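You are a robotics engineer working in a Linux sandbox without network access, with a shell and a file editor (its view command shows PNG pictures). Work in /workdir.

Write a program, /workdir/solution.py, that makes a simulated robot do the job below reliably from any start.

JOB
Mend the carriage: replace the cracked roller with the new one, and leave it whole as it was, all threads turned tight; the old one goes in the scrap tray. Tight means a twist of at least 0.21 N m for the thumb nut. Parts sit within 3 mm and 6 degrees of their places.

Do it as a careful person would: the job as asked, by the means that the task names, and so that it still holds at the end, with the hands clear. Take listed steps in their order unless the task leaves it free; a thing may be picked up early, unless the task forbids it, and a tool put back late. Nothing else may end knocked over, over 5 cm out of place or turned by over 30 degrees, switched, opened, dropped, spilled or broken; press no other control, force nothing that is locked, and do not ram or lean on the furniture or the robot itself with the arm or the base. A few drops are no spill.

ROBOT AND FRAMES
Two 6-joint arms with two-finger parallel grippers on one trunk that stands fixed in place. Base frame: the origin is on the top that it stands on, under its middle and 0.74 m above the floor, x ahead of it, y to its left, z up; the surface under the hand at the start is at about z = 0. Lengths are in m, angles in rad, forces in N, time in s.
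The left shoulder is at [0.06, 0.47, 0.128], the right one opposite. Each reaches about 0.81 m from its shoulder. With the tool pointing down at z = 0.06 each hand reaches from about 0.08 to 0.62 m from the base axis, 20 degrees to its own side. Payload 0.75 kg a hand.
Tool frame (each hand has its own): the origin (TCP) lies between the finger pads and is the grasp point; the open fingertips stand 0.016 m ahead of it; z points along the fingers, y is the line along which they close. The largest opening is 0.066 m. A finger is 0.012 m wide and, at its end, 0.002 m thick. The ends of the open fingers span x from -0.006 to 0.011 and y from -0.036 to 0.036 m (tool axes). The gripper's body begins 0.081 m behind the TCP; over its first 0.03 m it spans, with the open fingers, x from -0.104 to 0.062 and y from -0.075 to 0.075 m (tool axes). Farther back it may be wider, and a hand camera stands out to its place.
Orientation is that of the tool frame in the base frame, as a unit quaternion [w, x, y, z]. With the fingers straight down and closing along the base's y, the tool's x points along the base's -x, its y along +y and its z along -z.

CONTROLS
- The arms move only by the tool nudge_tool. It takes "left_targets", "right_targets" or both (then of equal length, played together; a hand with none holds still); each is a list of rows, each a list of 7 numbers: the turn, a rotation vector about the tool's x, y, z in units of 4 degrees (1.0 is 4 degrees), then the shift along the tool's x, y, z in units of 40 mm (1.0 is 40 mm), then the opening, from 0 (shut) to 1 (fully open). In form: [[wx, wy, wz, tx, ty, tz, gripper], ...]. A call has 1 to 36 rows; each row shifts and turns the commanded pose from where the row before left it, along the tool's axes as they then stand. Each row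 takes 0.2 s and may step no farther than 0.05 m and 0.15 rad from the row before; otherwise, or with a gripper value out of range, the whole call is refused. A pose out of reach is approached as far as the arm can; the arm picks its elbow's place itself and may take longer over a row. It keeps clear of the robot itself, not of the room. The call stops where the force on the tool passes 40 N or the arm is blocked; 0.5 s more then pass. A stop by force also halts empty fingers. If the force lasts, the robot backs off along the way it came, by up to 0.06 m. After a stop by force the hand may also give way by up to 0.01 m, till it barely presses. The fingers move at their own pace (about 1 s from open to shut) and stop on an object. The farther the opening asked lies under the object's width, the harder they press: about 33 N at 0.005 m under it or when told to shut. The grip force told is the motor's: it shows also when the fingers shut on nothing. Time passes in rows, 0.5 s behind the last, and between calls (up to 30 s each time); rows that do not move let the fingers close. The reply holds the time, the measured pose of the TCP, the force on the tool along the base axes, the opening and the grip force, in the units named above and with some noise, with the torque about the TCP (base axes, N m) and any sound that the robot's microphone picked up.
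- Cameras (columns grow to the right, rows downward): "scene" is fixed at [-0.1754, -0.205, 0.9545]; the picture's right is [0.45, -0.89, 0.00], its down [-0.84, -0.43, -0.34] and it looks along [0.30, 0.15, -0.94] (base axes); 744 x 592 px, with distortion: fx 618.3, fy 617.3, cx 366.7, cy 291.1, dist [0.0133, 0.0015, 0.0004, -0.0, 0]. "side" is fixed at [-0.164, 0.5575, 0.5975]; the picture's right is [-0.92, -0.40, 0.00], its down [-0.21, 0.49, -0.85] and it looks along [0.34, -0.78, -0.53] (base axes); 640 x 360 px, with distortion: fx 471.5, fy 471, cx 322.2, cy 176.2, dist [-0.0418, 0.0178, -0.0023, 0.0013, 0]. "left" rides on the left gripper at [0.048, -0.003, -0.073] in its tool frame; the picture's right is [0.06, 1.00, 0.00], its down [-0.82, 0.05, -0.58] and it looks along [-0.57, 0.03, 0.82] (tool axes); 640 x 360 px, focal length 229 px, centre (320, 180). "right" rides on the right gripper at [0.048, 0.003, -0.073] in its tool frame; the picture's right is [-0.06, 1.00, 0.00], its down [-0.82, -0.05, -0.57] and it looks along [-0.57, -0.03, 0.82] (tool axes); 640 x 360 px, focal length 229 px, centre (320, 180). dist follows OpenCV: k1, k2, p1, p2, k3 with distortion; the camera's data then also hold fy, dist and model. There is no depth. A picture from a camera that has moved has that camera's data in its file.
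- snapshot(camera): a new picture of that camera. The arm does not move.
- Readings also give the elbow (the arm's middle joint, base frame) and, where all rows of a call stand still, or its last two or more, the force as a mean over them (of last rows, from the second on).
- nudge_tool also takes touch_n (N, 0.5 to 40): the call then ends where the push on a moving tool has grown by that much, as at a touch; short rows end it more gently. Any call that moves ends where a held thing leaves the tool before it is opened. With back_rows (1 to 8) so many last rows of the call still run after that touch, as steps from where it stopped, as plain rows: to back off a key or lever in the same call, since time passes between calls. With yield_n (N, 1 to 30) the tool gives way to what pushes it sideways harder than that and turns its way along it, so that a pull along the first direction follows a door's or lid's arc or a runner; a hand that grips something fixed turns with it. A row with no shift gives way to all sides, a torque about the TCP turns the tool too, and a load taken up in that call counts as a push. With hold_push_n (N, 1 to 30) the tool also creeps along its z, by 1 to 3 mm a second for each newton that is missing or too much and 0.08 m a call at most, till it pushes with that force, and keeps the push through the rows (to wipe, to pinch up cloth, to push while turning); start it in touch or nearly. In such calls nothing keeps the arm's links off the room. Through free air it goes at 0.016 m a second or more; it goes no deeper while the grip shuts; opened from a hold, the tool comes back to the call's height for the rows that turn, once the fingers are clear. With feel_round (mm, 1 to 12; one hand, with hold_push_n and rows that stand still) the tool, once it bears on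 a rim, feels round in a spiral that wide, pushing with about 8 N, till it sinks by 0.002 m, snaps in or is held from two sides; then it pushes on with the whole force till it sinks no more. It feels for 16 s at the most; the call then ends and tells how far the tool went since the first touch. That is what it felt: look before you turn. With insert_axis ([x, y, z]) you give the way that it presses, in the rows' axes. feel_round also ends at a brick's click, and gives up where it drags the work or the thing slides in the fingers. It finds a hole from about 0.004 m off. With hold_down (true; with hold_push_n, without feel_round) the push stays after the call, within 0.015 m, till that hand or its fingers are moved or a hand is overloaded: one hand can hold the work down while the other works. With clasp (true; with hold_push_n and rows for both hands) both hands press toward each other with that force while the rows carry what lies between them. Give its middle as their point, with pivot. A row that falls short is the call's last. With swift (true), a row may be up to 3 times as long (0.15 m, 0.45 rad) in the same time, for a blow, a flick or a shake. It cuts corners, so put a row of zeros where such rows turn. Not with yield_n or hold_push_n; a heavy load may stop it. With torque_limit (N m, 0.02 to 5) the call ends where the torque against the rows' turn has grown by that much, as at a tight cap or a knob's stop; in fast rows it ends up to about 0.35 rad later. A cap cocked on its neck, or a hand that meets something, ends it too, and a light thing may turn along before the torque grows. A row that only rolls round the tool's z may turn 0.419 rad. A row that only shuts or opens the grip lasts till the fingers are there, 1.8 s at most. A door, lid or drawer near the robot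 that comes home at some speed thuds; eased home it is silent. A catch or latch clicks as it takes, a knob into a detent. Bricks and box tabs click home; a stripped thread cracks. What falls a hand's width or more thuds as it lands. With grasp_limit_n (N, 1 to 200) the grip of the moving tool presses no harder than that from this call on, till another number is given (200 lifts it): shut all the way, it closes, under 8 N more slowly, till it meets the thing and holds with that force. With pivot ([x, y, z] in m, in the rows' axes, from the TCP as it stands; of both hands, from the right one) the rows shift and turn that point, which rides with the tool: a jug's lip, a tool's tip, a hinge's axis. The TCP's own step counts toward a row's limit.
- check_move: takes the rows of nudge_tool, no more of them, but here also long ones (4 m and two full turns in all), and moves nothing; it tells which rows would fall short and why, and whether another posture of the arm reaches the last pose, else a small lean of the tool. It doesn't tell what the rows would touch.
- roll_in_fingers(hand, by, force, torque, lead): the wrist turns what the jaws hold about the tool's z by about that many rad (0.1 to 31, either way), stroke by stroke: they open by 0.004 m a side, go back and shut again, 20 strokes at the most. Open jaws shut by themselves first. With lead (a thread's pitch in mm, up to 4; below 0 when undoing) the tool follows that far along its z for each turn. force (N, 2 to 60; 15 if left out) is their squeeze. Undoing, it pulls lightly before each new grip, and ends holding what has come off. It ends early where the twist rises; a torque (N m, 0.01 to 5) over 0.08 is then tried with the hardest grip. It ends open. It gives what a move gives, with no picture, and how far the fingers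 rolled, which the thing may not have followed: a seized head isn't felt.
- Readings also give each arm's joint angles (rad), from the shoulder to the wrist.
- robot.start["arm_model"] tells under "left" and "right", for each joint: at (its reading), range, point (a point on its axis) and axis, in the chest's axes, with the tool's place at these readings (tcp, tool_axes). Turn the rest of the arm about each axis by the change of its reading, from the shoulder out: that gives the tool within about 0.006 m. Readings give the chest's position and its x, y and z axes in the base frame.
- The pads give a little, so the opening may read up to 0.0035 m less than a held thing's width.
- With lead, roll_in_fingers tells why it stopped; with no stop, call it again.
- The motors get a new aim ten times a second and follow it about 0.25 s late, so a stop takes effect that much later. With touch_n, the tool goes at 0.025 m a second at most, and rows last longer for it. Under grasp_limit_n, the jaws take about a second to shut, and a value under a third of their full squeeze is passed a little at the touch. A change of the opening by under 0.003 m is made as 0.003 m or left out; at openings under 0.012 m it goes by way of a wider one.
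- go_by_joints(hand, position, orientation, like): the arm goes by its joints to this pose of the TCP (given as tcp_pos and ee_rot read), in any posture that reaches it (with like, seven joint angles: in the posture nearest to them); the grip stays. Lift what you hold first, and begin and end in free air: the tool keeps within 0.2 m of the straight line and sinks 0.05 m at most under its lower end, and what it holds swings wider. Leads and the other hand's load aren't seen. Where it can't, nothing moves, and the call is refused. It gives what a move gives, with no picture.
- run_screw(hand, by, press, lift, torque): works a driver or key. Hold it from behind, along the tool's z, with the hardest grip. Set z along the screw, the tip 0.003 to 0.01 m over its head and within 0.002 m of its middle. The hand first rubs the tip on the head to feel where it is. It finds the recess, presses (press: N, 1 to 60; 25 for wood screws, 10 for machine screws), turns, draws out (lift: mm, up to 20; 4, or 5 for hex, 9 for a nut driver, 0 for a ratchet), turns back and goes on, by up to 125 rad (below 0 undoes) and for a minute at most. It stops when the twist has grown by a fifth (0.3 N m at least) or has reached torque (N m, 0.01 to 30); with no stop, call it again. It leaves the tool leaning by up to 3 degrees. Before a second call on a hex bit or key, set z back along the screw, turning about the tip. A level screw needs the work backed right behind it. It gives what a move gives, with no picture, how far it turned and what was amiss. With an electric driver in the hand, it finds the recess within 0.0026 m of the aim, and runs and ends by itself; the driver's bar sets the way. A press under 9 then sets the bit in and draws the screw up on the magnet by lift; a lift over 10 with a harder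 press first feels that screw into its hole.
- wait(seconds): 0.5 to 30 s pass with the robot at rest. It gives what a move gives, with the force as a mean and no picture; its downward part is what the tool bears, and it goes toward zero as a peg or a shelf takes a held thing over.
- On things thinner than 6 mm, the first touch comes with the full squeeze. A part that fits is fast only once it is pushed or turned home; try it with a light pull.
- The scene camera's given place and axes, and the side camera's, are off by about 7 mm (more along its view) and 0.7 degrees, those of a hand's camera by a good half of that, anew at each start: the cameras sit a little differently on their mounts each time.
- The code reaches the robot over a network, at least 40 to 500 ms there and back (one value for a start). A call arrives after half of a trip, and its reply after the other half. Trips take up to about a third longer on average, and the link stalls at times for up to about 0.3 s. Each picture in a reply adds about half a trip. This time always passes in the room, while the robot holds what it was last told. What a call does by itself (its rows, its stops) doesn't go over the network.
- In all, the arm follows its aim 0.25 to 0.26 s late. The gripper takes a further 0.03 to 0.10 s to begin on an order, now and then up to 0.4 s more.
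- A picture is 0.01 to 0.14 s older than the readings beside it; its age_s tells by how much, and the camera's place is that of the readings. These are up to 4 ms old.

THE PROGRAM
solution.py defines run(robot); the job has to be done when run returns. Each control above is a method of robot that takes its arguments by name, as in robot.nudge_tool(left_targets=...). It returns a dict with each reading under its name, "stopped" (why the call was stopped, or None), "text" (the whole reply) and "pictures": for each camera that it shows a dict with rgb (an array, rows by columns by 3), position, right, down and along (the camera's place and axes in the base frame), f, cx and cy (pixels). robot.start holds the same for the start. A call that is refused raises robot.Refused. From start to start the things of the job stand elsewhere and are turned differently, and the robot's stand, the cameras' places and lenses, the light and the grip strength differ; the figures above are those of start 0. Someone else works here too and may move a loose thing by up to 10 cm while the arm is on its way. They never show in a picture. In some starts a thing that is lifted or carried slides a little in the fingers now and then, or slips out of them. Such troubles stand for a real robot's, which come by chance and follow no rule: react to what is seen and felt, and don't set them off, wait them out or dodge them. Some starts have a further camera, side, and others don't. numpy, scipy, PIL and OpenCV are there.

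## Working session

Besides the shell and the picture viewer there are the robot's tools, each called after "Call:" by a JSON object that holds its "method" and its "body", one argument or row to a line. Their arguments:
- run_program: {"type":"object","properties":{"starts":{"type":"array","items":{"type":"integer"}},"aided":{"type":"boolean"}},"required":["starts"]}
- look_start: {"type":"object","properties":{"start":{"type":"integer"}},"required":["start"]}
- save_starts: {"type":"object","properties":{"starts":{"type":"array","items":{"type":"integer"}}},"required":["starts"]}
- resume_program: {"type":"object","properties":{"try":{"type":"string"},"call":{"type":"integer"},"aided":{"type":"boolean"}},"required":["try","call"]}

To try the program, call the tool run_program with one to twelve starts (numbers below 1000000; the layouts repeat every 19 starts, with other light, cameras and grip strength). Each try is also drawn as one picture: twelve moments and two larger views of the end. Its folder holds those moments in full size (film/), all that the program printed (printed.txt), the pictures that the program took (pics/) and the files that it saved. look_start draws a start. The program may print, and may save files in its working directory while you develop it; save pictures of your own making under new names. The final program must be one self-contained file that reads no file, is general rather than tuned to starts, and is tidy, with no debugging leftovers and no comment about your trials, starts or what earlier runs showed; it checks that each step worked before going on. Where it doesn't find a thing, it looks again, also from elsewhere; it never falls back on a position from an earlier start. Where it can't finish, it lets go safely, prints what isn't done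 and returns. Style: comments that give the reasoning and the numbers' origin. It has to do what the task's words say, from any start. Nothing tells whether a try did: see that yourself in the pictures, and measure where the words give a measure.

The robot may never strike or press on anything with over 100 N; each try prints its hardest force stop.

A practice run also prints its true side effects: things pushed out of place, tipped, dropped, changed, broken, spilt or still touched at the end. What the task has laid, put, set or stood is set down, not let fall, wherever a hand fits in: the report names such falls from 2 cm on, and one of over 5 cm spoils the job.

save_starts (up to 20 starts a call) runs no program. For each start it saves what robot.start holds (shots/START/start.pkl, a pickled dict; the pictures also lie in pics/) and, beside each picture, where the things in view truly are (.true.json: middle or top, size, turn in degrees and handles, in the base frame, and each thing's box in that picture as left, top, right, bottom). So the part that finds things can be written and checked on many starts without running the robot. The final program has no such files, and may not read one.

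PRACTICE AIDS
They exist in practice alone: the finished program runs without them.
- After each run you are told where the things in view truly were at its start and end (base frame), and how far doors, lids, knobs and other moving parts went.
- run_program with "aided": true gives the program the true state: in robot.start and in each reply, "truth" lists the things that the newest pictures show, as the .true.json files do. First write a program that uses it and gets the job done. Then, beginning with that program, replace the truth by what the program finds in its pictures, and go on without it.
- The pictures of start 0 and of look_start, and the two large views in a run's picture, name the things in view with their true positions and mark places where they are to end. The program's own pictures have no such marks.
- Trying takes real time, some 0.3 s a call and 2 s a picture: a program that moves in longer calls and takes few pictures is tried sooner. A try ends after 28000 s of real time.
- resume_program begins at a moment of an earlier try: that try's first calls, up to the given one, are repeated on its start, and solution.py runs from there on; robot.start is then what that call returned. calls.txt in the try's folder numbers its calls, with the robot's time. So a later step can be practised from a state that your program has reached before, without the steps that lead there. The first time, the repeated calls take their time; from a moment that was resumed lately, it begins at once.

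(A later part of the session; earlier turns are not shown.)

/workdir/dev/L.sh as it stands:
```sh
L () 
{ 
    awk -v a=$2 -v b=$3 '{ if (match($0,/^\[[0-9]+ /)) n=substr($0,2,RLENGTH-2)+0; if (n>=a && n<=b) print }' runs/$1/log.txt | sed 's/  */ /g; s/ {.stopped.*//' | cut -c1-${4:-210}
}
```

```bash
cd /workdir; grep -h "out of reach\|leant\|limit at" runs/012_*/log.txt runs/011_*/log.txt | sed 's/  */ /g' | cut -c1-420 | head -20; . dev/L.sh; L 012_start24 225 265 190 | grep -v "look\|settle"
```

```text
[141 260s] ! nudge_tool {} -> None {'right hand out of reach, approached as far as the arm can': "row 9 (row 9: the arm can't take that pose from this posture; short by 0.008 m and 0.07 rad)"}
[272 456s] ! nudge_tool {} -> None {'left hand out of reach, approached as far as the arm can': 'row 3 (row 3: joint 5 at its end (1 is at the shoulder); short by 0.009 m and 0.0 rad)'}
[250 451s] ! nudge_tool {} -> None {'right hand out of reach, approached as far as the arm can': "row 3 (row 3: the arm would meet the robot's body; short by 0.007 m and 0.0 rad)", 'the right forearm leant on something, up to 6 N': ''}
[266 478s] ! nudge_tool {} -> None {'right hand out of reach, approached as far as the arm can': "row 14 (row 14: the arm would meet the robot's body; short by 0.012 m and 0.052 rad)", 'the right forearm leant on something, up to 5 N': ''}
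[267 479s] ! nudge_tool {} -> None {'right hand out of reach, approached as far as the arm can': "row 1 (row 1: the arm would meet the robot's body; short by 0.011 m and 0.052 rad)"}
[269 480s] ! nudge_tool {} -> None {'right hand out of reach, approached as far as the arm can': "row 1 (row 1: the arm would meet the robot's body; short by 0.012 m and 0.017 rad)"}
[270 481s] ! nudge_tool {} -> None {'right hand out of reach, approached as far as the arm can': "row 1 (row 1: the arm would meet the robot's body; short by 0.007 m and 0.017 rad)"}
[160 369s] ! nudge_tool {} -> stopped in row 2 (left hand): the force on the tool passed its limit at 49 N (the readings are from after the stop); the commanded pose is now the measured one {}
[119 283s] ! nudge_tool {} -> None {'left hand out of reach, approached as far as the arm can': "row 8 (row 8: the arm would meet the robot's body; short by 0.001 m and 0.087 rad)", 'the left forearm leant on something, up to 7 N': ''}
[121 287s] ! nudge_tool {} -> None {'the left forearm leant on something, up to 8 N': ''}
[122 288s] ! nudge_tool {} -> None {'left hand out of reach, approached as far as the arm can': "row 3 (row 3: the arm would meet the robot's body; short by 0.005 m and 0.0 rad)", 'the left forearm leant on something, up to 9 N': ''}
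[123 295s] ! nudge_tool {} -> None {'the left forearm leant on something, up to 7 N': ''}
[134 316s] ! nudge_tool {} -> stopped in row 2 (right hand): the force on the tool passed its limit at 42 N (the readings are from after the stop); the commanded pose is now the measured one {}
[155 389s] ! nudge_tool {} -> stopped in row 32 (left hand): the arm was blocked; the commanded pose is now the measured one {'left hand out of reach, approached as far as the arm can': "row 31 (row 31: the arm would meet the robot's body; short by 0.023 m and 0.035 rad)", 'the left forearm leant on something, up to 22 N': ''}
[157 392s] ! nudge_tool {} -> None {'the left forearm leant on something, up to 4 N': ''}
[158 394s] ! nudge_tool {} -> None {'left hand out of reach, approached as far as the arm can': "row 2 (row 2: the arm would meet the robot's body; short by 0.012 m and 0.017 rad)", 'the left forearm leant on something, up to 19 N': ''}
[160 396s] ! nudge_tool {} -> None {'the left forearm leant on something, up to 19 N': ''}
[161 397s] ! nudge_tool {} -> None {'left hand out of reach, approached as far as the arm can': "row 2 (row 2: the arm would meet the robot's body; short by 0.007 m and 0.0 rad)", 'the left forearm leant on something, up to 13 N': ''}
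[162 404s] ! nudge_tool {} -> None {'the left forearm leant on something, up to 9 N': ''}
[447 896s] ! nudge_tool {} -> stopped in row 5 (left hand): the force on the tool passed its limit at 43 N (the readings are from after the stop); the commanded pose is now the measured one {}
[225 404s] PUT_ASIDE left left buffer
[225 404s] TAKE left left buffer
[228 409s] on post left buffer [ 0.1 69.4 42.2] tilt [-0.2 0.4] yaw 0.1 n 41 0.87 true [ 0. 70. 43.] tilt 0 yaw 0.0
[235 418s] grip 35.2 32.6 N [-0. 67.9 61.1] tilt [-0.3 0.7] yaw -89.5 F [-0.1 -1. 0.3]
[237 420s] held left buffer [-0.2 70.5 69.6] tilt [ 0. -0.] yaw 0.2 hand [ 2.7 -0. 18.5] [ 0.5 -0.3] shares [0.87] true [ 0. 71. 70.] tilt 0 yaw 0.0
[237 420s] SET_DOWN left [-74. 156.5 0. ] tilt [0. 0.] yaw -0.0 -1.8326
[238 424s] ! nudge_tool {} -> INJECTED DROP of left buffer row 5/13 {}
the left buffer slipped out of the fingers; trying again
[240 428s] SEARCH left buffer
[243 431s] spot left buffer [ 4.7 129.8 0. ] tilt [0. 0.] yaw -0.0 0.54 
[243 431s] locate left buffer True [ -1.8 130.9 18.9] tilt [43.3 37.5] yaw 40.9 T 90 shares [0.04 0.05 0.06 0.07 0.07 0.2 0.07 0.12 0.23 0.78 0.79 0.79 0.72 0.71 0.55 0.82] true [ 3. 135. 12
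[243 431s] best grip left [ 4.4 140.1 30. ] tilt [ 4.6 21.7] yaw -139.2 0.2
[243 431s] best grip right [ 0.8 133. 30.3] tilt [-13. -12.1] yaw 40.9 2.0
[243 431s] TAKE right left buffer
[243 431s] best grip right [ 0.8 133. 30.3] tilt [-13. -12.1] yaw 40.9 2.0
[247 446s] arrived right off [-1.1 -4.5 -6.1]
[248 446s] spot left buffer [ 14.6 144.6 0. ] tilt [0. 0.] yaw -0.0 1.45 
[248 446s] locate left buffer True [ 7.7 139.8 18.8] tilt [-43.1 -37.7] yaw -138.8 T 90 shares [0.09 0.15 0.14 0.13 0.22 0.18 0.13 0.15 0.38 0.56 0.59 0.97 0.97 0.42 0.47 0.96] true [ 3. 135
[248 446s] best grip right [ -6.3 132.2 28.6] tilt [-41.4 -14.2] yaw 41.2 4.0
[250 451s] ! nudge_tool {} -> None {'right hand out of reach, approached as far as the arm can': "row 3 (row 3: the arm would meet the robot's body; short by 0.007 m and 0.0 rad)", 'the righ
[250 451s] arrived right off [ 4. 1. 16.5]
[251 451s] spot left buffer [ 11.5 140.3 0. ] tilt [0. 0.] yaw -0.0 0.94 
[251 451s] locate left buffer True [ -4.3 130.1 18.9] tilt [43.2 37.6] yaw 41.1 T 90 shares [0.16 0.15 0.14 0.13 0.3 0.26 0.24 0.4 0.13 0.96 0.94 0.94 0.43 0.77 0.62 0.7 ] true [ 3. 135. 12.
[251 451s] best grip right [ -1.4 131.8 30.3] tilt [-11.6 -13.8] yaw 41.1 0.6
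[253 457s] arrived right off [ -1.9 -2.6 -13.5]
[254 457s] spot left buffer [ 14.1 145.8 0. ] tilt [0. 0.] yaw -0.0 1.40 
[254 457s] locate left buffer True [ -3.1 130.5 18.8] tilt [43.3 37.6] yaw 41.0 T 90 shares [0.11 0.16 0.15 0.11 0.07 0.25 0.14 0.13 0.07 0.58 0.46 0.96 0.21 0.37 0.41 0.51] true [ 3. 135. 1
[254 457s] best grip right [ 0.1 131.8 30.2] tilt [-10. -15.7] yaw 41.0 0.3
[263 470s] grip 34.7 32.3 N [ 0.4 131.6 32. ] tilt [ -9.8 -15.8] yaw 40.8 F [0.5 4.6 3.6]
[265 472s] held left buffer [ -4.2 124.1 22.3] tilt [-43.7 -37. ] yaw 40.2 hand [ 7.6 -0.1 11.4] [-54.8 -0.1] shares [0.73 0.73 0.73 0.17] true [ 2. 129. 15.] tilt 90 yaw 219.0
[265 472s] best grip left None -1000.0
[265 472s] best grip left None -1000.0
[265 472s] best grip left None -1000.0
[265 472s] best grip left None -1000.0
[265 472s] best grip left None -1000.0
[265 472s] best grip left None -1000.0
[265 472s] best grip left None -1000.0
[265 472s] best grip left None -1000.0
[265 472s] best grip left None -1000.0
[265 472s] SET_DOWN right [-88.9 216.5 0. ] tilt [0. 0.] yaw -0.0 0.7854
```

```bash
cd /workdir && ls && wc -l src/*.py && cat dev/build.sh && cat src/05_head.py src/10_geometry.py src/40_arm.py
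```

```text
__pycache__
dev
mont.py
pics
runs
shots
solution.py
src
src_old1
start0
view
   11 src/05_head.py
   86 src/10_geometry.py
  104 src/20_picture.py
  368 src/30_shapes.py
   47 src/35_plan.py
  267 src/40_arm.py
  347 src/50_bench.py
  320 src/60_hands.py
  303 src/70_job.py
    9 src/80_run.py
 1862 total
#!/bin/bash
# usage: build.sh [tail files...]  -> solution.py
cd /workdir; cat $(ls src/[0-8]*.py) "$@" > solution.py; python3 -m py_compile solution.py
"""Mends the carriage: changes its cracked roller and puts it together again.

The thumb nuts, the buffers and the deck come off and are parked on the top. The cracked roller
goes into the scrap tray and the new one onto its pin. Then deck, buffers and nuts go back, and
the nuts are turned tight.

The arms' readings are off by millimetres and degrees, far more than a stud forgives. So all work
is done in the frame of the jig that holds the carriage: each picture of a hand camera is fitted
to the jig's edges, which gives the hand's true pose, and to the edges of the part in question.
"""

import cv2
import numpy as np
from scipy.linalg import block_diag
from scipy.ndimage import gaussian_filter1d, uniform_filter1d
from scipy.spatial.transform import Rotation

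MM = 0.001
DEG = np.pi / 180


# ---------------------------------------------------------------- rigid poses (4 x 4 matrices)

def pose(rotation=np.eye(3), position=(0, 0, 0)):
    matrix = np.eye(4)
    matrix[:3, :3] = rotation
    matrix[:3, 3] = position
    return matrix


def inverse(matrix):
    return pose(matrix[:3, :3].T, -matrix[:3, :3].T @ matrix[:3, 3])


def apply(matrix, points):
    return np.asarray(points) @ matrix[:3, :3].T + matrix[:3, 3]


def twist(vector):
    """The pose for a rotation vector followed by a shift."""
    return pose(Rotation.from_rotvec(vector[:3]).as_matrix(), vector[3:6])


def untwist(matrix):
    return np.r_[Rotation.from_matrix(matrix[:3, :3]).as_rotvec(), matrix[:3, 3]]


def upright(x=0.0, y=0.0, z=0.0, yaw=0.0):
    return twist([0, 0, yaw, x, y, z])


def raised(matrix, height):
    return upright(z=height) @ matrix


def backed(tool, distance):
    return tool @ upright(z=-distance)


def pointing_down(x, y, z, yaw):
    """A tool pose with the fingers straight down; at yaw 0 they close along y."""
    return upright(x, y, z, yaw) @ np.diag([-1.0, 1, -1, 1])


def yaw_of(matrix):
    """The turn about the vertical, of an upright part or of a tool that points down."""
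    return np.arctan2(-matrix[0, 1], matrix[1, 1])


def tilt_of(matrix):
    """The angle of a part's axis from straight up."""
    return np.arccos(np.clip(matrix[2, 2], -1, 1))


def lean_of(tool):
    """A tool's turn from straight down about the line along which its fingers close."""
    return np.arctan2(tool[2, 0], -tool[2, 2])


def wrapped(angle, period=2 * np.pi):
    return (angle + period / 2) % period - period / 2


def nearest_rotation(matrix):
    left, _, right = np.linalg.svd(matrix)
    return left @ right


def derivative(function, at, step=1e-5):
    value = function(at)
    return np.column_stack([(function(at + step * unit) - value) / step for unit in np.eye(len(at))])


def grid(*axes):
    return np.stack(np.meshgrid(*axes, indexing="ij"), -1).reshape(-1, len(axes))


# ---------------------------------------------------------------- one arm

JOINTS = [0, 1, 3, 4, 5, 6]  # the third of the seven readings is no joint on this arm
WAIST, SHOULDER, ELBOW, FOREARM, WRIST, ROLL = range(6)
# A joint rests until its command is this far from it (rad; measured by reversing small steps).
FRICTION = np.array([4.5, 11, 7.5, 2.5, 3, 4.5]) * 1e-3
# What the joint offsets don't explain of the true pose: 0.15 degrees and 0.5 mm, as measured.
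LOCAL_SPREAD = np.diag(np.r_[[0.15 * DEG] * 3, [0.5 * MM] * 3] ** 2)


class Arm:
    """Moves one hand to true poses in the jig's frame.

    The readings are off by up to 6 degrees, mostly through a fixed offset in each joint. The
    state holds these six offsets, the jig's place in the base frame (x, y, z, yaw) and a small
    local remainder (six numbers). Every picture of the jig improves it, as in a Kalman filter.
    """

    def __init__(self, robot, side):
        self.robot, self.side, self.sign = robot, side, 1 if side == "left" else -1
        model, chest = robot.start["arm_model"][side], np.array(robot.start["chest position"])
        self.model_angles = np.array(model["at"])[JOINTS]
        self.limits = np.array(model["range"])[JOINTS]
        self.points = np.array(model["point"])[JOINTS] + chest
        self.axes = np.array(model["axis"])[JOINTS]
        self.axes /= np.linalg.norm(self.axes, axis=1, keepdims=True)
        self.model_tool = pose(nearest_rotation(np.transpose(model["tool_axes"])), model["tcp"] + chest)
        self.state = np.zeros(16)
        self.spread = np.diag(np.r_[np.array([2, 0.6, 1, 3, 3, 2]) * DEG, 18 * MM, 18 * MM, 3 * MM, 1.5 * DEG,
                                    np.zeros(6)] ** 2)
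        self.spread[10:, 10:] = LOCAL_SPREAD
        self.grip, self.load = WIDE_OPEN, None
        self.angles = self.model_angles
        self.take_reply(robot.start, lost_aim=True)
        # The camera's place in the tool's frame, as stated and as it truly is.
        self.stated_mount = inverse(self.forward(self.angles)) @ Picture(robot.start["pictures"][side]).given_pose
        self.mount = self.stated_mount

    # ---- kinematics

    def links(self, angles):
        """How the base and each of the six links have moved from the model's posture."""
        turns = Rotation.from_rotvec(self.axes * (angles - self.model_angles)[:, None]).as_matrix()
        links = [np.eye(4)]
        for turn, point in zip(turns, self.points):
            links.append(links[-1] @ pose(turn, point - turn @ point))
        return np.array(links)

    def forward(self, angles):
        return self.links(angles)[-1] @ self.model_tool

    def backward(self, target, angles):
        """Newton's method for the joint angles near those given; None where the pose is out of reach."""
        for _ in range(20):
            links = self.links(angles)
            tool = links[-1] @ self.model_tool
            error = untwist(pose(target[:3, :3] @ tool[:3, :3].T, (target - tool)[:3, 3]))
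            if abs(error).max() < 1e-6:
                return angles
            axes, points = (np.einsum("nij,nj->ni", links[:-1, :3, :3], at) for at in (self.axes, self.points))
            slope = np.c_[axes, np.cross(axes, tool[:3, 3] - points - links[:-1, :3, 3])].T
            step = np.linalg.lstsq(slope, error, rcond=1e-3)[0]
            angles = angles + step * min(1, 0.5 / abs(step).max())
        return None

    def true_pose(self, angles, state=None):
        state = self.state if state is None else state
        return inverse(upright(*state[6:10])) @ self.forward(angles + state[:6]) @ twist(state[10:])

    def true_backward(self, target, angles):
        offsets = self.state[:6]
        angles = self.backward(upright(*self.state[6:10]) @ target @ inverse(twist(self.state[10:])), angles + offsets)
        return None if angles is None else angles - offsets

    def angles_for(self, target):
        """Joint angles with the elbow up that give a true pose, or None."""
        toward = apply(upright(*self.state[6:10]), target[:3, 3]) - self.points[WAIST]
        if np.hypot(*toward[:2]) > 0.7:
            return None
        waist = -self.sign * np.arctan2(toward[1], toward[0])
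        roll = wrapped(waist + self.sign * (yaw_of(target) + self.state[9]))
        angles = self.true_backward(target, np.array([waist, 0.2, 1.6, 0, 1.35, roll]))
        # The margin leaves room for corrections and keeps the elbow and the wrist from being straight.
        margin = np.array([0.2, 0.1, 0.3, 1.8, 0.1, 0.2])
        if angles is None or angles[WRIST] < 0.45 or (angles < self.limits[:, 0] + margin).any() \
                or (angles > self.limits[:, 1] - margin).any():
            return None
        return angles

    @property
    def tool(self):
        return self.true_pose(self.angles)

    @property
    def camera(self):
        return self.tool @ self.mount

    # ---- readings

    def take_reading(self, read_pose, guess):
        before = self.angles
        angles = self.backward(read_pose, guess)
        self.angles = guess if angles is None else angles
        # The local remainder belongs to one posture and fades as the joints turn.
        keep = np.exp(-np.linalg.norm(self.angles - before) / 0.4)
        self.state[10:] *= keep
        self.spread[10:] *= keep
        self.spread[:, 10:] *= keep
        self.spread[10:, 10:] += (1 - keep ** 2) * LOCAL_SPREAD
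        return self.angles - before

    def take_reply(self, reply, lost_aim=False):
        """lost_aim: the call stopped or steered by itself, and the command is now about here."""
        w, x, y, z = reply[self.side + "_ee_rot"]
        read_pose = pose(Rotation.from_quat([x, y, z, w]).as_matrix(), reply[self.side + "_tcp_pos"])
        change = self.take_reading(read_pose, np.array(reply[self.side + "_joint angles"])[JOINTS])
        self.opening = reply[self.side + "_opening"]
        self.force = np.array(reply[self.side + "_contact_force"])
        self.torque = np.array(reply[self.side + "_torque"])
        if lost_aim:
            self.aim, self.slack = self.angles.copy(), np.zeros(6)
        return change

    def feel_load(self):
        """The opening reads up to 3.5 mm under a held part's width; less, and the part is gone."""
        if self.load and self.opening < 2 * self.load.shape.radius - 6 * MM:
            part = self.release()
            part.lost = True
            raise Mishap(f"the {part.name} slipped out of the fingers")

    def release(self):
        part, self.load = self.load, None
        part.pose, part.holder = part.where(), None
        return part

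    def snapshot(self):
        picture = Picture(self.robot.snapshot(camera=self.side)["pictures"][self.side])
        change = self.take_reading(picture.given_pose @ inverse(self.stated_mount), self.angles)
        self.slack = np.clip(self.slack - change, -FRICTION, FRICTION)
        picture.hidden = finger_shadow(picture, inverse(self.mount), self.opening)
        return picture

    def calibrate_mount(self, picture):
        """Finds where the camera truly sits from the outline of the open fingers."""
        def to_camera(state):
            return inverse(self.stated_mount @ twist(state))

        # The fingers are the darkest third of the picture's lower half.
        side = 2 * ramp(picture.light - np.percentile(picture.light[200:], 30), 0.55, 0.2) - 1
        edge = finger_edges(WIDE_OPEN)
        shifts = grid([0], [0], [0], *[np.linspace(-12, 12, 17)] * 2, np.linspace(-24, 24, 17))
        start = best_start(picture, to_camera, edge, side, shifts * MM, 4)
        spread = np.diag(np.r_[[0.2 * DEG] * 3, 4 * MM, 4 * MM, 8 * MM] ** 2)
        fit = Fit(picture, lambda state: [to_camera(state)], lambda *_: [(0, edge, side)], spread, (12, 6, 3, 2), start)
        if fit.share > 0.45:
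            self.mount = inverse(to_camera(fit.state))
            picture.hidden = finger_shadow(picture, inverse(self.mount), self.opening)
        return fit.share > 0.45

    # ---- moves

    def play(self, path, relax=False, **options):
        """Sends the joints along a path of angles, each with the lead that its friction needs.

        A joint that keeps its lead creeps on by up to 4 mm when shaken; `relax` takes the leads off.
        """
        rows, aim, slack, angles = [], self.aim, self.slack, self.angles
        for goal in path:
            turning = abs(goal - angles) > 1e-3
            lead = np.where(turning, np.sign(goal - angles) * FRICTION, 0 if relax else slack)
            new_aim = aim + np.where(turning, goal - angles, 0) + lead - slack
            step = untwist(inverse(self.forward(aim)) @ self.forward(new_aim))
            rows.append([*step[:3] / (4 * DEG), *step[3:] / 0.04, self.grip / WIDE_OPEN])
            aim, slack, angles = new_aim, lead, np.where(turning, goal, angles)
        reply = self.robot.nudge_tool(**{self.side + "_targets": np.array(rows).tolist()}, **options)
        steered = bool(reply["stopped"]) or "hold_push_n" in options
        change = self.take_reply(reply, lost_aim=steered)
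        if not steered:
            left_over = np.clip(self.slack + (aim - self.aim) - change, -FRICTION, FRICTION)
            self.slack = np.where((abs(change) > 3e-3) & (change * slack > 0), slack, left_over)
            self.aim = aim
        self.feel_load()
        return reply

    def line(self, start, angles, target, step):
        """Poses along a straight line, at most `step` and 0.1 rad apart, without the start."""
        yaws = [yaw_of(tool) for tool in (start, target)]
        leans = [untwist(inverse(pointing_down(0, 0, 0, yaw)) @ tool)[:3] for yaw, tool in zip(yaws, (start, target))]
        turn, goal = wrapped(yaws[1] - yaws[0]), self.angles_for(target)
        if goal is not None:  # the last joint decides which way round, which may be the long way
            by_joints = self.sign * ((goal - angles)[ROLL] - (goal - angles)[WAIST])
            turn = by_joints + wrapped(turn - by_joints)
        shift, lean = target[:3, 3] - start[:3, 3], leans[1] - leans[0]
        count = int(max(np.linalg.norm(shift) / step, (abs(turn) + np.linalg.norm(lean)) / 0.1)) + 1
        return [pointing_down(*start[:3, 3] + shift * share, yaws[0] + turn * share)
                @ twist(np.r_[leans[0] + lean * share, 0, 0, 0]) for share in np.arange(1, count + 1) / count]

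    def move(self, *targets, step=25 * MM, **options):
        """Straight lines through true poses; `step` is the length of a row (0.2 s)."""
        path, here = [self.angles], self.tool
        for target in targets:
            for between in self.line(here, path[-1], target, step):
                path.append(self.true_backward(between, path[-1]))
                if path[-1] is None:
                    raise Trouble(f"the {self.side} arm cannot reach {np.round(target[:3, 3], 3)}")
            here = target
        # Short last rows let the joints creep up to the goal and not swing past it.
        path = path[1:-1] + [path[-2] + (path[-1] - path[-2]) * share for share in (0.6, 0.9, 1)]
        for first in range(0, len(path), 36):
            stopped = self.play(path[first:first + 36], **options)["stopped"]
            if stopped:
                raise Mishap(f"the {self.side} arm was stopped: {stopped}")

    def roll(self, turn, rate=0.4, **options):
        """Turns the last joint alone; above zero is anticlockwise as seen from above."""
        count = int(abs(turn) / rate) + 1
        rows = [[0, 0, -turn / count / (4 * DEG), 0, 0, 0, self.grip / WIDE_OPEN]] * count
        reply = self.robot.nudge_tool(**{self.side + "_targets": rows}, **options)
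        self.aim[ROLL] += self.sign * turn
        self.slack[ROLL] += self.sign * turn
        change = self.take_reply(reply, lost_aim=bool(reply["stopped"]))
        if not reply["stopped"]:
            self.slack = np.clip(self.slack - change, -FRICTION, FRICTION)
        return reply

    def settle(self, target, point=(0, 0, 0), within=1.0 * MM, height_within=1.2 * MM, yaw_within=2 * DEG):
        """Brings a point that rides with the tool to where the target pose has it.

        The big joints stick and then jump by a millimetre or two, so the last bit is done with
        the wrist's joints, which have a short lever, and the shoulder, which mostly lifts.
        """
        def error(angles):
            tool = self.true_pose(angles)
            turn = untwist(pose(target[:3, :3] @ tool[:3, :3].T))[:3]
            return np.r_[turn, apply(target, point) - apply(tool, point)]

        for patience in np.linspace(1, 1.7, 8):
            off = error(self.angles) / patience
            level, high, turned = np.hypot(*off[3:5]), abs(off[5]) > height_within, abs(off[2]) > yaw_within
            off *= patience
            if level > 3 * MM or np.hypot(*off[:2]) > 1.2 * DEG:
                joints, wanted = list(range(6)), list(range(6))
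            elif level > within or high or turned:
                joints = [FOREARM, WRIST] + [SHOULDER] * int(high) + [ROLL] * int(turned)
                wanted = [3, 4] + [5] * int(high) + [2] * int(turned)
            else:
                return True
            goal = self.angles.copy()
            goal[joints] -= np.linalg.solve(derivative(error, goal)[np.ix_(wanted, joints)], off[wanted])
            count = int(max(np.linalg.norm(off[3:]) / (10 * MM), np.linalg.norm(off[:3]) / 0.05)) + 1
            if self.play(np.linspace(self.angles, goal, count + 1)[[*range(1, count + 1), -1]])["stopped"]:
                raise Mishap(f"the {self.side} hand met something")
        return False

    def set_grip(self, opening, **options):
        self.grip = opening
        return self.play([self.angles] * 2, relax=True, **options)


class Trouble(Exception):
    """A step that could not be done."""


class Mishap(Trouble):
    """A part got away or a move was stopped; the step can be begun anew."""
```

```bash
cd /workdir && cat src/35_plan.py src/60_hands.py
```

```text
# ---------------------------------------------------------------- finding things from afar

class Plan:
    """A picture redrawn as seen from straight above: a square of a level plane round `centre`."""

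    def __init__(self, picture, centre, half, z, cell=2 * MM):
        steps = np.arange(-half, half + cell / 2, cell)
        self.picture, self.cell = picture, cell
        self.points = grid(centre[0] + steps, centre[1] + steps, [z]).reshape(len(steps), -1, 3)
        local = apply(inverse(picture.camera), self.points)
        self.pixels = picture.pixels(local)
        # Far off the axis the distortion's formula folds back into the picture.
        ahead = np.linalg.norm(local[..., :2], axis=-1) < 1.7 * local[..., 2]
        self.seen = ahead & picture.covers(self.pixels) & (sample(picture.hidden, self.pixels) < 0.1)

    def leave_out(self, shape, place, margin):
        """Counts as unseen what lies behind that shape."""
        points, eye = (apply(inverse(place), at) for at in (self.points.reshape(-1, 3), self.picture.camera[:3, 3]))
        self.seen &= ~shape.hides(points, eye, margin).reshape(self.seen.shape)

    def shows(self, stuff):
        return sample(self.picture.shows(stuff), self.pixels) * self.seen

    def mean(self, values, mask):
        """The mean under a mask round each cell; it fades where over 40 % of the mask is unseen."""
        kernel = (mask / mask.sum()).astype(np.float32)
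        total, seen = (cv2.filter2D(image.astype(np.float32), -1, kernel, borderType=cv2.BORDER_CONSTANT)
                       for image in (values, self.seen))
        return total / np.maximum(seen, 0.6)

    def find(self, shape, allowed=True, yaws=None, on_top=True):
        """The best place for a shape, with a score from 0 to 1: its colour within, the top around."""
        colour, top = self.shows(shape.colour), self.shows("top")
        count = int((shape.extent + 25 * MM) / self.cell)
        steps = np.arange(-count, count + 1) * self.cell
        offsets = grid(steps, steps, [0]).reshape(len(steps), -1, 3)
        if yaws is None:
            yaws = [0] if shape.round else np.arange(-90, 90, 4) * DEG
        best, place = 0.0, None
        for yaw in yaws:
            within, around = shape.bands(apply(upright(yaw=-yaw), offsets))
            contrast = self.mean(colour, within) - self.mean(colour, around)
            setting = self.mean(top, around) if on_top else 0.7 + 0.3 * self.mean(top, around)
            score = np.maximum(contrast, 0) * setting * (1 - self.mean(top, within)) * allowed
            if score.max() > best:
                best, place = score.max(), upright(*self.points.reshape(-1, 3)[score.argmax(), :2], 0, yaw)
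        return place, best / shape.share
# ---------------------------------------------------------------- getting about, taking and putting

HOVER = 30 * MM               # from a grip back to where the fingertips are clear of the part
LOOK = 40 * MM                # and to where the camera sees a loose part well
AMPLE = 20 * MM               # more room than this round the hand is no better
LEAN = (-55 * DEG, 38 * DEG)  # how far the hand can lean on the top before its body comes near it
YAWS = np.arange(-12, 12) * 15 * DEG


def opening_for(part):
    return min(WIDE_OPEN, 2 * part.shape.radius + 14 * MM)


def tips_over_foot(part):
    """The fingertips stay 3 mm above what a ring lies on, at the nut's head, and 2 mm above the deck's plate."""
    return {DECK: DECK.plate + 2 * MM, NUT: 4.5 * MM}.get(part.shape, 3 * MM)


def grip_on(part, place, turn, lean=0.0):
    """The tool's pose that grips a part at that place across its axis."""
    middle = part.shape.middle[2]
    tool = place @ pointing_down(0, 0, middle, turn) @ twist([0, lean, 0, 0, 0, 0])
    tool = backed(tool, TIP_AHEAD + tips_over_foot(part) - middle)
    return raised(tool, max(0, 2 * MM - apply(tool, hand_points(opening_for(part)))[:, 2].min()))


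def tool_for(part, place, yaw):
    """The tool's pose, at about that yaw, that stands the part in the hand on that place.

    Where the hand cannot lean far enough for that, the part stands on its edge there.
    """
    turn = yaw - yaw_of(place @ inverse(part.pose))
    tool = place @ upright(yaw=turn if part.shape.round else np.pi * round(turn / np.pi)) @ inverse(part.pose)
    about = upright(*apply(part.pose, part.shape.middle))
    tool = tool @ about @ twist([0, np.clip(lean_of(tool), *LEAN) - lean_of(tool), 0, 0, 0, 0]) @ inverse(about)
    return raised(tool, place[2, 3] - part.shape.lowest(tool @ part.pose))


def sits_square(part):
    """Whether the part in the hand is held well enough to go onto its stud or pin."""
    depth = part.pose[2, 3] - TIP_AHEAD - tips_over_foot(part)
    return (-part.pose[2, 2] > np.cos(12 * DEG) and abs(part.pose[0, 3]) < 8 * MM and -2.5 * MM < depth < 7 * MM
            and (part.shape.round or abs(part.pose[0, 1]) < np.sin(20 * DEG)))


class Hands:
    """What either arm does with a single part. Only one arm at a time is away from its rest."""

    def __init__(self, robot):
        self.bench = Bench(robot)
        self.arms = {1: Arm(robot, "left"), -1: Arm(robot, "right")}
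        self.busy = None

    # ---- getting about

    @staticmethod
    def carriage_yaw(arm, part=None):
        """The camera looks along the carriage from the arm's own side, where it sees most of the jig.

        With the deck it looks across, and so sees both of its holes.
        """
        return 0 if part and part.shape is DECK else -arm.sign * np.pi / 2

    @staticmethod
    def rest_pose(arm):
        """In front of its shoulder, out of the other arm's way and of the scene camera's view."""
        return inverse(upright(*arm.state[6:10])) @ pointing_down(0.24, arm.sign * 0.42, 0.22, -arm.sign * 0.6)

    def travel(self, arm, target):
        """Goes up only as far as the things on the way ask, across, and straight down."""
        if self.busy is not arm:
            self.rest()
        self.busy, bench = arm, self.bench
        start, points, tall = arm.tool, hand_points(max(arm.opening, arm.grip)), bench.tall()
        if arm.load:
            points = np.vstack([points, apply(arm.load.pose, arm.load.shape.corners)])

        def room(route, things):
            """Someone may have moved a loose thing, so it also keeps above the tallest of those."""
            tools, angles = [route[0]], arm.angles
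            for tool in route[1:]:
                tools += arm.line(tools[-1], angles, tool, 10 * MM)
                reached = arm.angles_for(tool)
                angles = angles if reached is None else reached
            above = min(apply(tool, points)[:, 2].min() for tool in tools) - TRAY.height
            return min(bench.room(tools, points, things).min(), above, 10 * MM)

        def lifted(route):
            """The arm may hang up to 6 mm lower than it is asked to."""
            low = bench.standing(but=tall) + [Thing("carriage", AIRSPACE, upright())]
            for height in np.arange(min(max(start[2, 3], target[2, 3]), 0.12), 0.18, 4 * MM):
                way = [raised(tool, max(0, height - tool[2, 3])) for tool in route]
                if room(way, low) > 9 * MM:
                    break
            return way

        route = lifted([start, target])
        if room(route, tall) < 5 * MM:
            # Near the mast or the leaflet it may have to turn at one end, or to go by the carriage.
            halfway = (0, (start[1, 3] + target[1, 3]) / 2)
            vias = [pointing_down(*at, (start[2, 3] + target[2, 3]) / 2, yaw_of(like))
                    for at, like in ((target[:2, 3], start), (start[:2, 3], target), (halfway, start), (halfway, target))]
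            routes = [route] + [lifted([start, via, target]) for via in vias if arm.angles_for(via) is not None]
            route = max(routes, key=lambda way: min(room(way, tall), 5 * MM))
        # On a long way the arm sags by up to 2 cm, which the separate last move takes out.
        for leg in (route, [target]):
            arm.move(*leg, step=12 * MM if arm.load else 25 * MM)

    def rest(self):
        if self.busy:
            self.travel(self.busy, self.rest_pose(self.busy))
            self.busy = None

    def choose(self, arm, tools, costs, opening, but=(), least=-6 * MM):
        """Of these tool poses the one within reach that has most room for its cost, and that room.

        Where a part lies right against something, the soft arm may have to brush that by a few millimetres.
        """
        points = np.vstack([hand_points(opening) - (0, 0, back) for back in np.linspace(0, LOOK, 4)])
        rooms = np.minimum(self.bench.room(tools, points, self.bench.standing(but)), AMPLE)
        for index in np.argsort(np.array(costs) - rooms + (rooms < 0) * (0.1 - 20 * rooms))[:40]:
            tool = tools[index]
            if rooms[index] > least and all(arm.angles_for(at) is not None
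                                            for at in (tool, raised(backed(tool, HOVER), 0.05))):
                return tool, rooms[index]
        return None, -1.0

    def best_grip(self, arm, part, place, liked=None):
        """The best grip on a part at that place, and the room round the hand; (None, -1) out of reach.

        A part that lies on its side or upside down is taken with the hand leaning, so that it
        can be stood up by leaning the other way. Costs are in metres of room.
        """
        liked = self.carriage_yaw(arm, part) if liked is None else liked
        tools, costs = [], []
        for lean in np.arange(-180, 180, 9) * DEG if tilt_of(place) > 10 * DEG else [0]:
            for turn in YAWS:
                tool = grip_on(part, place, turn, lean)
                if LEAN[0] <= lean_of(tool) <= LEAN[1] and abs(tool[2, 1]) < np.sin(35 * DEG):
                    tools.append(tool)
                    costs.append(30 * MM * abs(lean - np.clip(lean, *LEAN)) + 3 * MM * abs(lean)
                                 + 10 * MM * abs(tool[2, 1]) + 2 * MM * abs(wrapped(yaw_of(tool) - liked))
                                 + 15 * MM * abs(turn) * (not part.shape.round))
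        return self.choose(arm, tools, costs, opening_for(part), [part])

    # ---- finding

    def view_over(self, arm, point, height=0.13):
        tools = [pointing_down(*point, height, yaw) for yaw in YAWS]
        return self.choose(arm, tools, 2 * MM * abs(wrapped(YAWS - self.carriage_yaw(arm))), WIDE_OPEN, least=3 * MM)[0]

    def places_to_search(self, thing):
        """Where it last was, where the scene camera shows it, and then all round the jig."""
        if thing.pose is not None:
            yield thing.pose[:2, 3]
        self.rest()
        place = self.bench.spot(self.bench.look_from_afar(), thing)
        if place is not None:
            yield place[:2, 3]
        own_side = 1 if thing.pose is not None and thing.pose[1, 3] > 0 else -1
        for side in (own_side, -own_side):
            for x, y in ((0, 0.03), (-0.08, 0.12), (0.08, 0.15), (0, 0.28), (-0.1, 0.26), (0.15, 0.3)):
                yield np.array([x, side * y])

    def search(self, thing, arms=None):
        """Finds a thing that has fallen or been moved."""
        thing.lost = True
        for point in self.places_to_search(thing):
            for arm in arms or sorted(self.arms.values(), key=lambda arm: -arm.sign * point[1] - 0.1 * (arm is self.busy)):
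                view = self.view_over(arm, point)
                if view is not None:
                    self.travel(arm, view)
                    if self.bench.locate(self.bench.look(arm), thing, point, 0.25):
                        return
                    break
        raise Trouble(f"the {thing.name} was not found")

    def hover_over(self, arm, part):
        """Brings the open hand over a part, measures where that is, and gives the grip for it."""
        bench, arm.grip = self.bench, opening_for(part)
        if part.seated:
            yaw = self.carriage_yaw(arm, part)
            self.travel(arm, backed(grip_on(part, bench.seat_of(part, part.pose[2, 3]), yaw), HOVER))
            fit = bench.measure_on_post(bench.look(arm), part)
            part.pose = bench.seat_of(part, (fit.pose if fit.share > 0.6 else part.pose)[2, 3])
            return grip_on(part, part.pose, yaw)
        grip, _ = self.best_grip(arm, part, part.pose)
        for _ in range(4):
            if grip is None:
                break
            arm.grip = WIDE_OPEN
            self.travel(arm, backed(grip, LOOK))
            if not bench.locate(bench.look(arm), part, part.middle()[:2], 0.12):
                raise Mishap(f"the {part.name} is not where it was")
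            before, (grip, _) = grip, self.best_grip(arm, part, part.pose, yaw_of(grip))
            change = None if grip is None else untwist(inverse(before) @ grip)
            if grip is not None and np.linalg.norm(change[3:]) < 15 * MM and np.linalg.norm(change[:3]) < 25 * DEG:
                arm.grip = opening_for(part)
                return grip
        raise Mishap(f"the {arm.side} hand found no grip on the {part.name}")

    # ---- taking and letting go

    @staticmethod
    def reach_to(arm, grip):
        """Lines up with the fingertips just above the part, and then goes down round it."""
        arm.move(backed(grip, 18 * MM))
        arm.settle(backed(grip, 18 * MM), within=1.5 * MM, height_within=2 * MM)
        arm.move(grip, step=5 * MM, touch_n=20)
        arm.settle(grip)

    @staticmethod
    def shut_on(arm, part):
        arm.set_grip(0.0)
        if abs(arm.opening + 1.5 * MM - 2 * part.shape.radius) > 3.5 * MM:
            arm.set_grip(opening_for(part))
            part.lost, part.seated = True, False
            raise Mishap(f"the fingers did not get hold of the {part.name}")

    def take(self, arm, part):
        self.reach_to(arm, self.hover_over(arm, part))
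        self.shut_on(arm, part)
        lowest, over_jig = part.shape.lowest(part.pose), JIG.beside(part.middle()) < 0
        in_hand = inverse(arm.tool) @ part.pose
        part.pose = upright(y=-apply(in_hand, part.shape.middle)[1]) @ in_hand  # the fingers centre it
        part.holder, part.seated, arm.load = arm, False, part
        arm.move(raised(arm.tool, max(15 * MM, (part.post + 6 * MM - lowest) * over_jig)), step=4 * MM)
        self.check_load(arm)

    def check_load(self, arm):
        picture = self.bench.look(arm)
        self.bench.measure_load(picture, arm.load)
        return picture

    @staticmethod
    def let_go(arm):
        part = arm.release()
        arm.set_grip(opening_for(part))
        arm.move(backed(arm.tool, HOVER), step=8 * MM)

    # ---- putting down

    def set_down(self, arm, place, yaw, stuff="top"):
        """Sets the load down on that place, unless anything but that stuff shows there."""
        part = arm.load
        self.travel(arm, raised(tool_for(part, place, yaw), TRAY.height + 10 * MM - place[2, 3]))
        if not self.bench.is_bare(self.check_load(arm), part, place, stuff):
            return False
        tool = tool_for(part, place, yaw)
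        tool = raised(tool, max(0, place[2, 3] + 1.5 * MM - apply(tool, hand_points(arm.opening))[:, 2].min()))
        arm.move(raised(tool, 10 * MM), step=8 * MM)
        arm.move(raised(tool, -1 * MM), step=3 * MM)  # the arm gives, so that is a light touch
        self.let_go(arm)
        if tilt_of(part.pose) > 10 * DEG:
            part.lost = True  # it has tipped over from its edge
        else:
            part.pose = upright(*part.pose[:2, 3], place[2, 3], yaw_of(part.pose))
            part.lost = not self.bench.lies_on(self.bench.look(arm), part, stuff)
        return True

    def parking_places(self, arm, next_arm):
        """Places clear of all known things, the nearest to the carriage first, each with the tool's yaw there.

        They lie ahead of the mast and between the arms' feet, where the top is sure to be.
        """
        bench, part = self.bench, arm.load
        spots = apply(bench.mast.pose, grid(np.arange(30, 420, 15), np.arange(-330, 331, 15), [0]) * MM)
        spots = sorted(spots[:, :2], key=lambda spot: np.linalg.norm(spot - (-0.02, (arm.sign + next_arm.sign) * 0.09)))
        places = np.array([upright(*spot, 0, turn) for spot in spots for turn in [0, np.pi / 2][:2 - part.shape.round]])
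        gaps = bench.room(places, part.shape.footprint, bench.standing())
        for gap in (30 * MM, 16 * MM):
            for place in places[gaps > gap]:
                yaws = YAWS if part.shape.round else (0, np.pi)
                tools = [tool_for(part, place, yaw + yaw_of(place)) for yaw in yaws]
                costs = [2 * MM * abs(wrapped(yaw_of(tool) - self.carriage_yaw(arm, part))) for tool in tools]
                tool, _ = self.choose(arm, tools, costs, opening_for(part), least=0.6 * gap)
                if tool is not None and self.best_grip(next_arm, part, place)[1] > 0.6 * gap:
                    yield place, yaw_of(tool)

    def park(self, arm, next_arm):
        """Puts the load down where `next_arm` can take it."""
        taken = []
        for place, yaw in self.parking_places(arm, next_arm):
            if all(np.linalg.norm((place - other)[:2, 3]) > 50 * MM for other in taken):
                if self.set_down(arm, place, yaw):
                    return
                taken.append(place)
        raise Trouble(f"there is no free place for the {arm.load.name}")

    def thread_on(self, arm, depth):
        """Slips the load over its stud or pin, and down till its foot is at `depth`."""
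        part, yaw = arm.load, self.carriage_yaw(arm, arm.load)
        yaw_within = 0.4 * DEG if part.shape is DECK else 5 * DEG  # 0.4 degrees are 0.5 mm at a stud

        def tool_at(height, shift=(0, 0)):
            return tool_for(part, upright(*shift) @ self.bench.seat_of(part, height), yaw)

        def off_seat():
            self.check_load(arm)
            return (part.where() - self.bench.seat_of(part))[:3, 3]

        self.travel(arm, tool_at(part.post + 11 * MM))
        # The chamfers forgive about 1.5 mm. If it stands on the tip, it tries a little to each side.
        for shift in np.array([(0, 0), (0, 0), (1, 0), (-1, 0), (0, 1), (0, -1)]) * MM:
            for _ in range(2):
                off_seat()
                if not sits_square(part):
                    raise Mishap(f"the {part.name} has slid in the fingers")
                arm.settle(tool_at(part.post + 3.5 * MM, shift), part.pose[:3, 3], 0.6 * MM, yaw_within=yaw_within)
            arm.move(raised(arm.tool, max(part.post - 6 * MM, depth - 2 * MM) - part.where()[2, 3]), step=2 * MM)
            off = off_seat()
            if np.hypot(*off[:2]) < 1.8 * MM and part.where()[2, 3] < max(part.post - 2.5 * MM, depth + 1.5 * MM):
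                break
            arm.move(tool_at(part.post + 6 * MM), step=4 * MM)
        else:
            raise Mishap(f"the {part.name} does not go on")
        if part.where()[2, 3] > depth + 2 * MM:
            arm.move(raised(arm.tool, depth - 1.5 * MM - part.where()[2, 3]), step=3 * MM)
```

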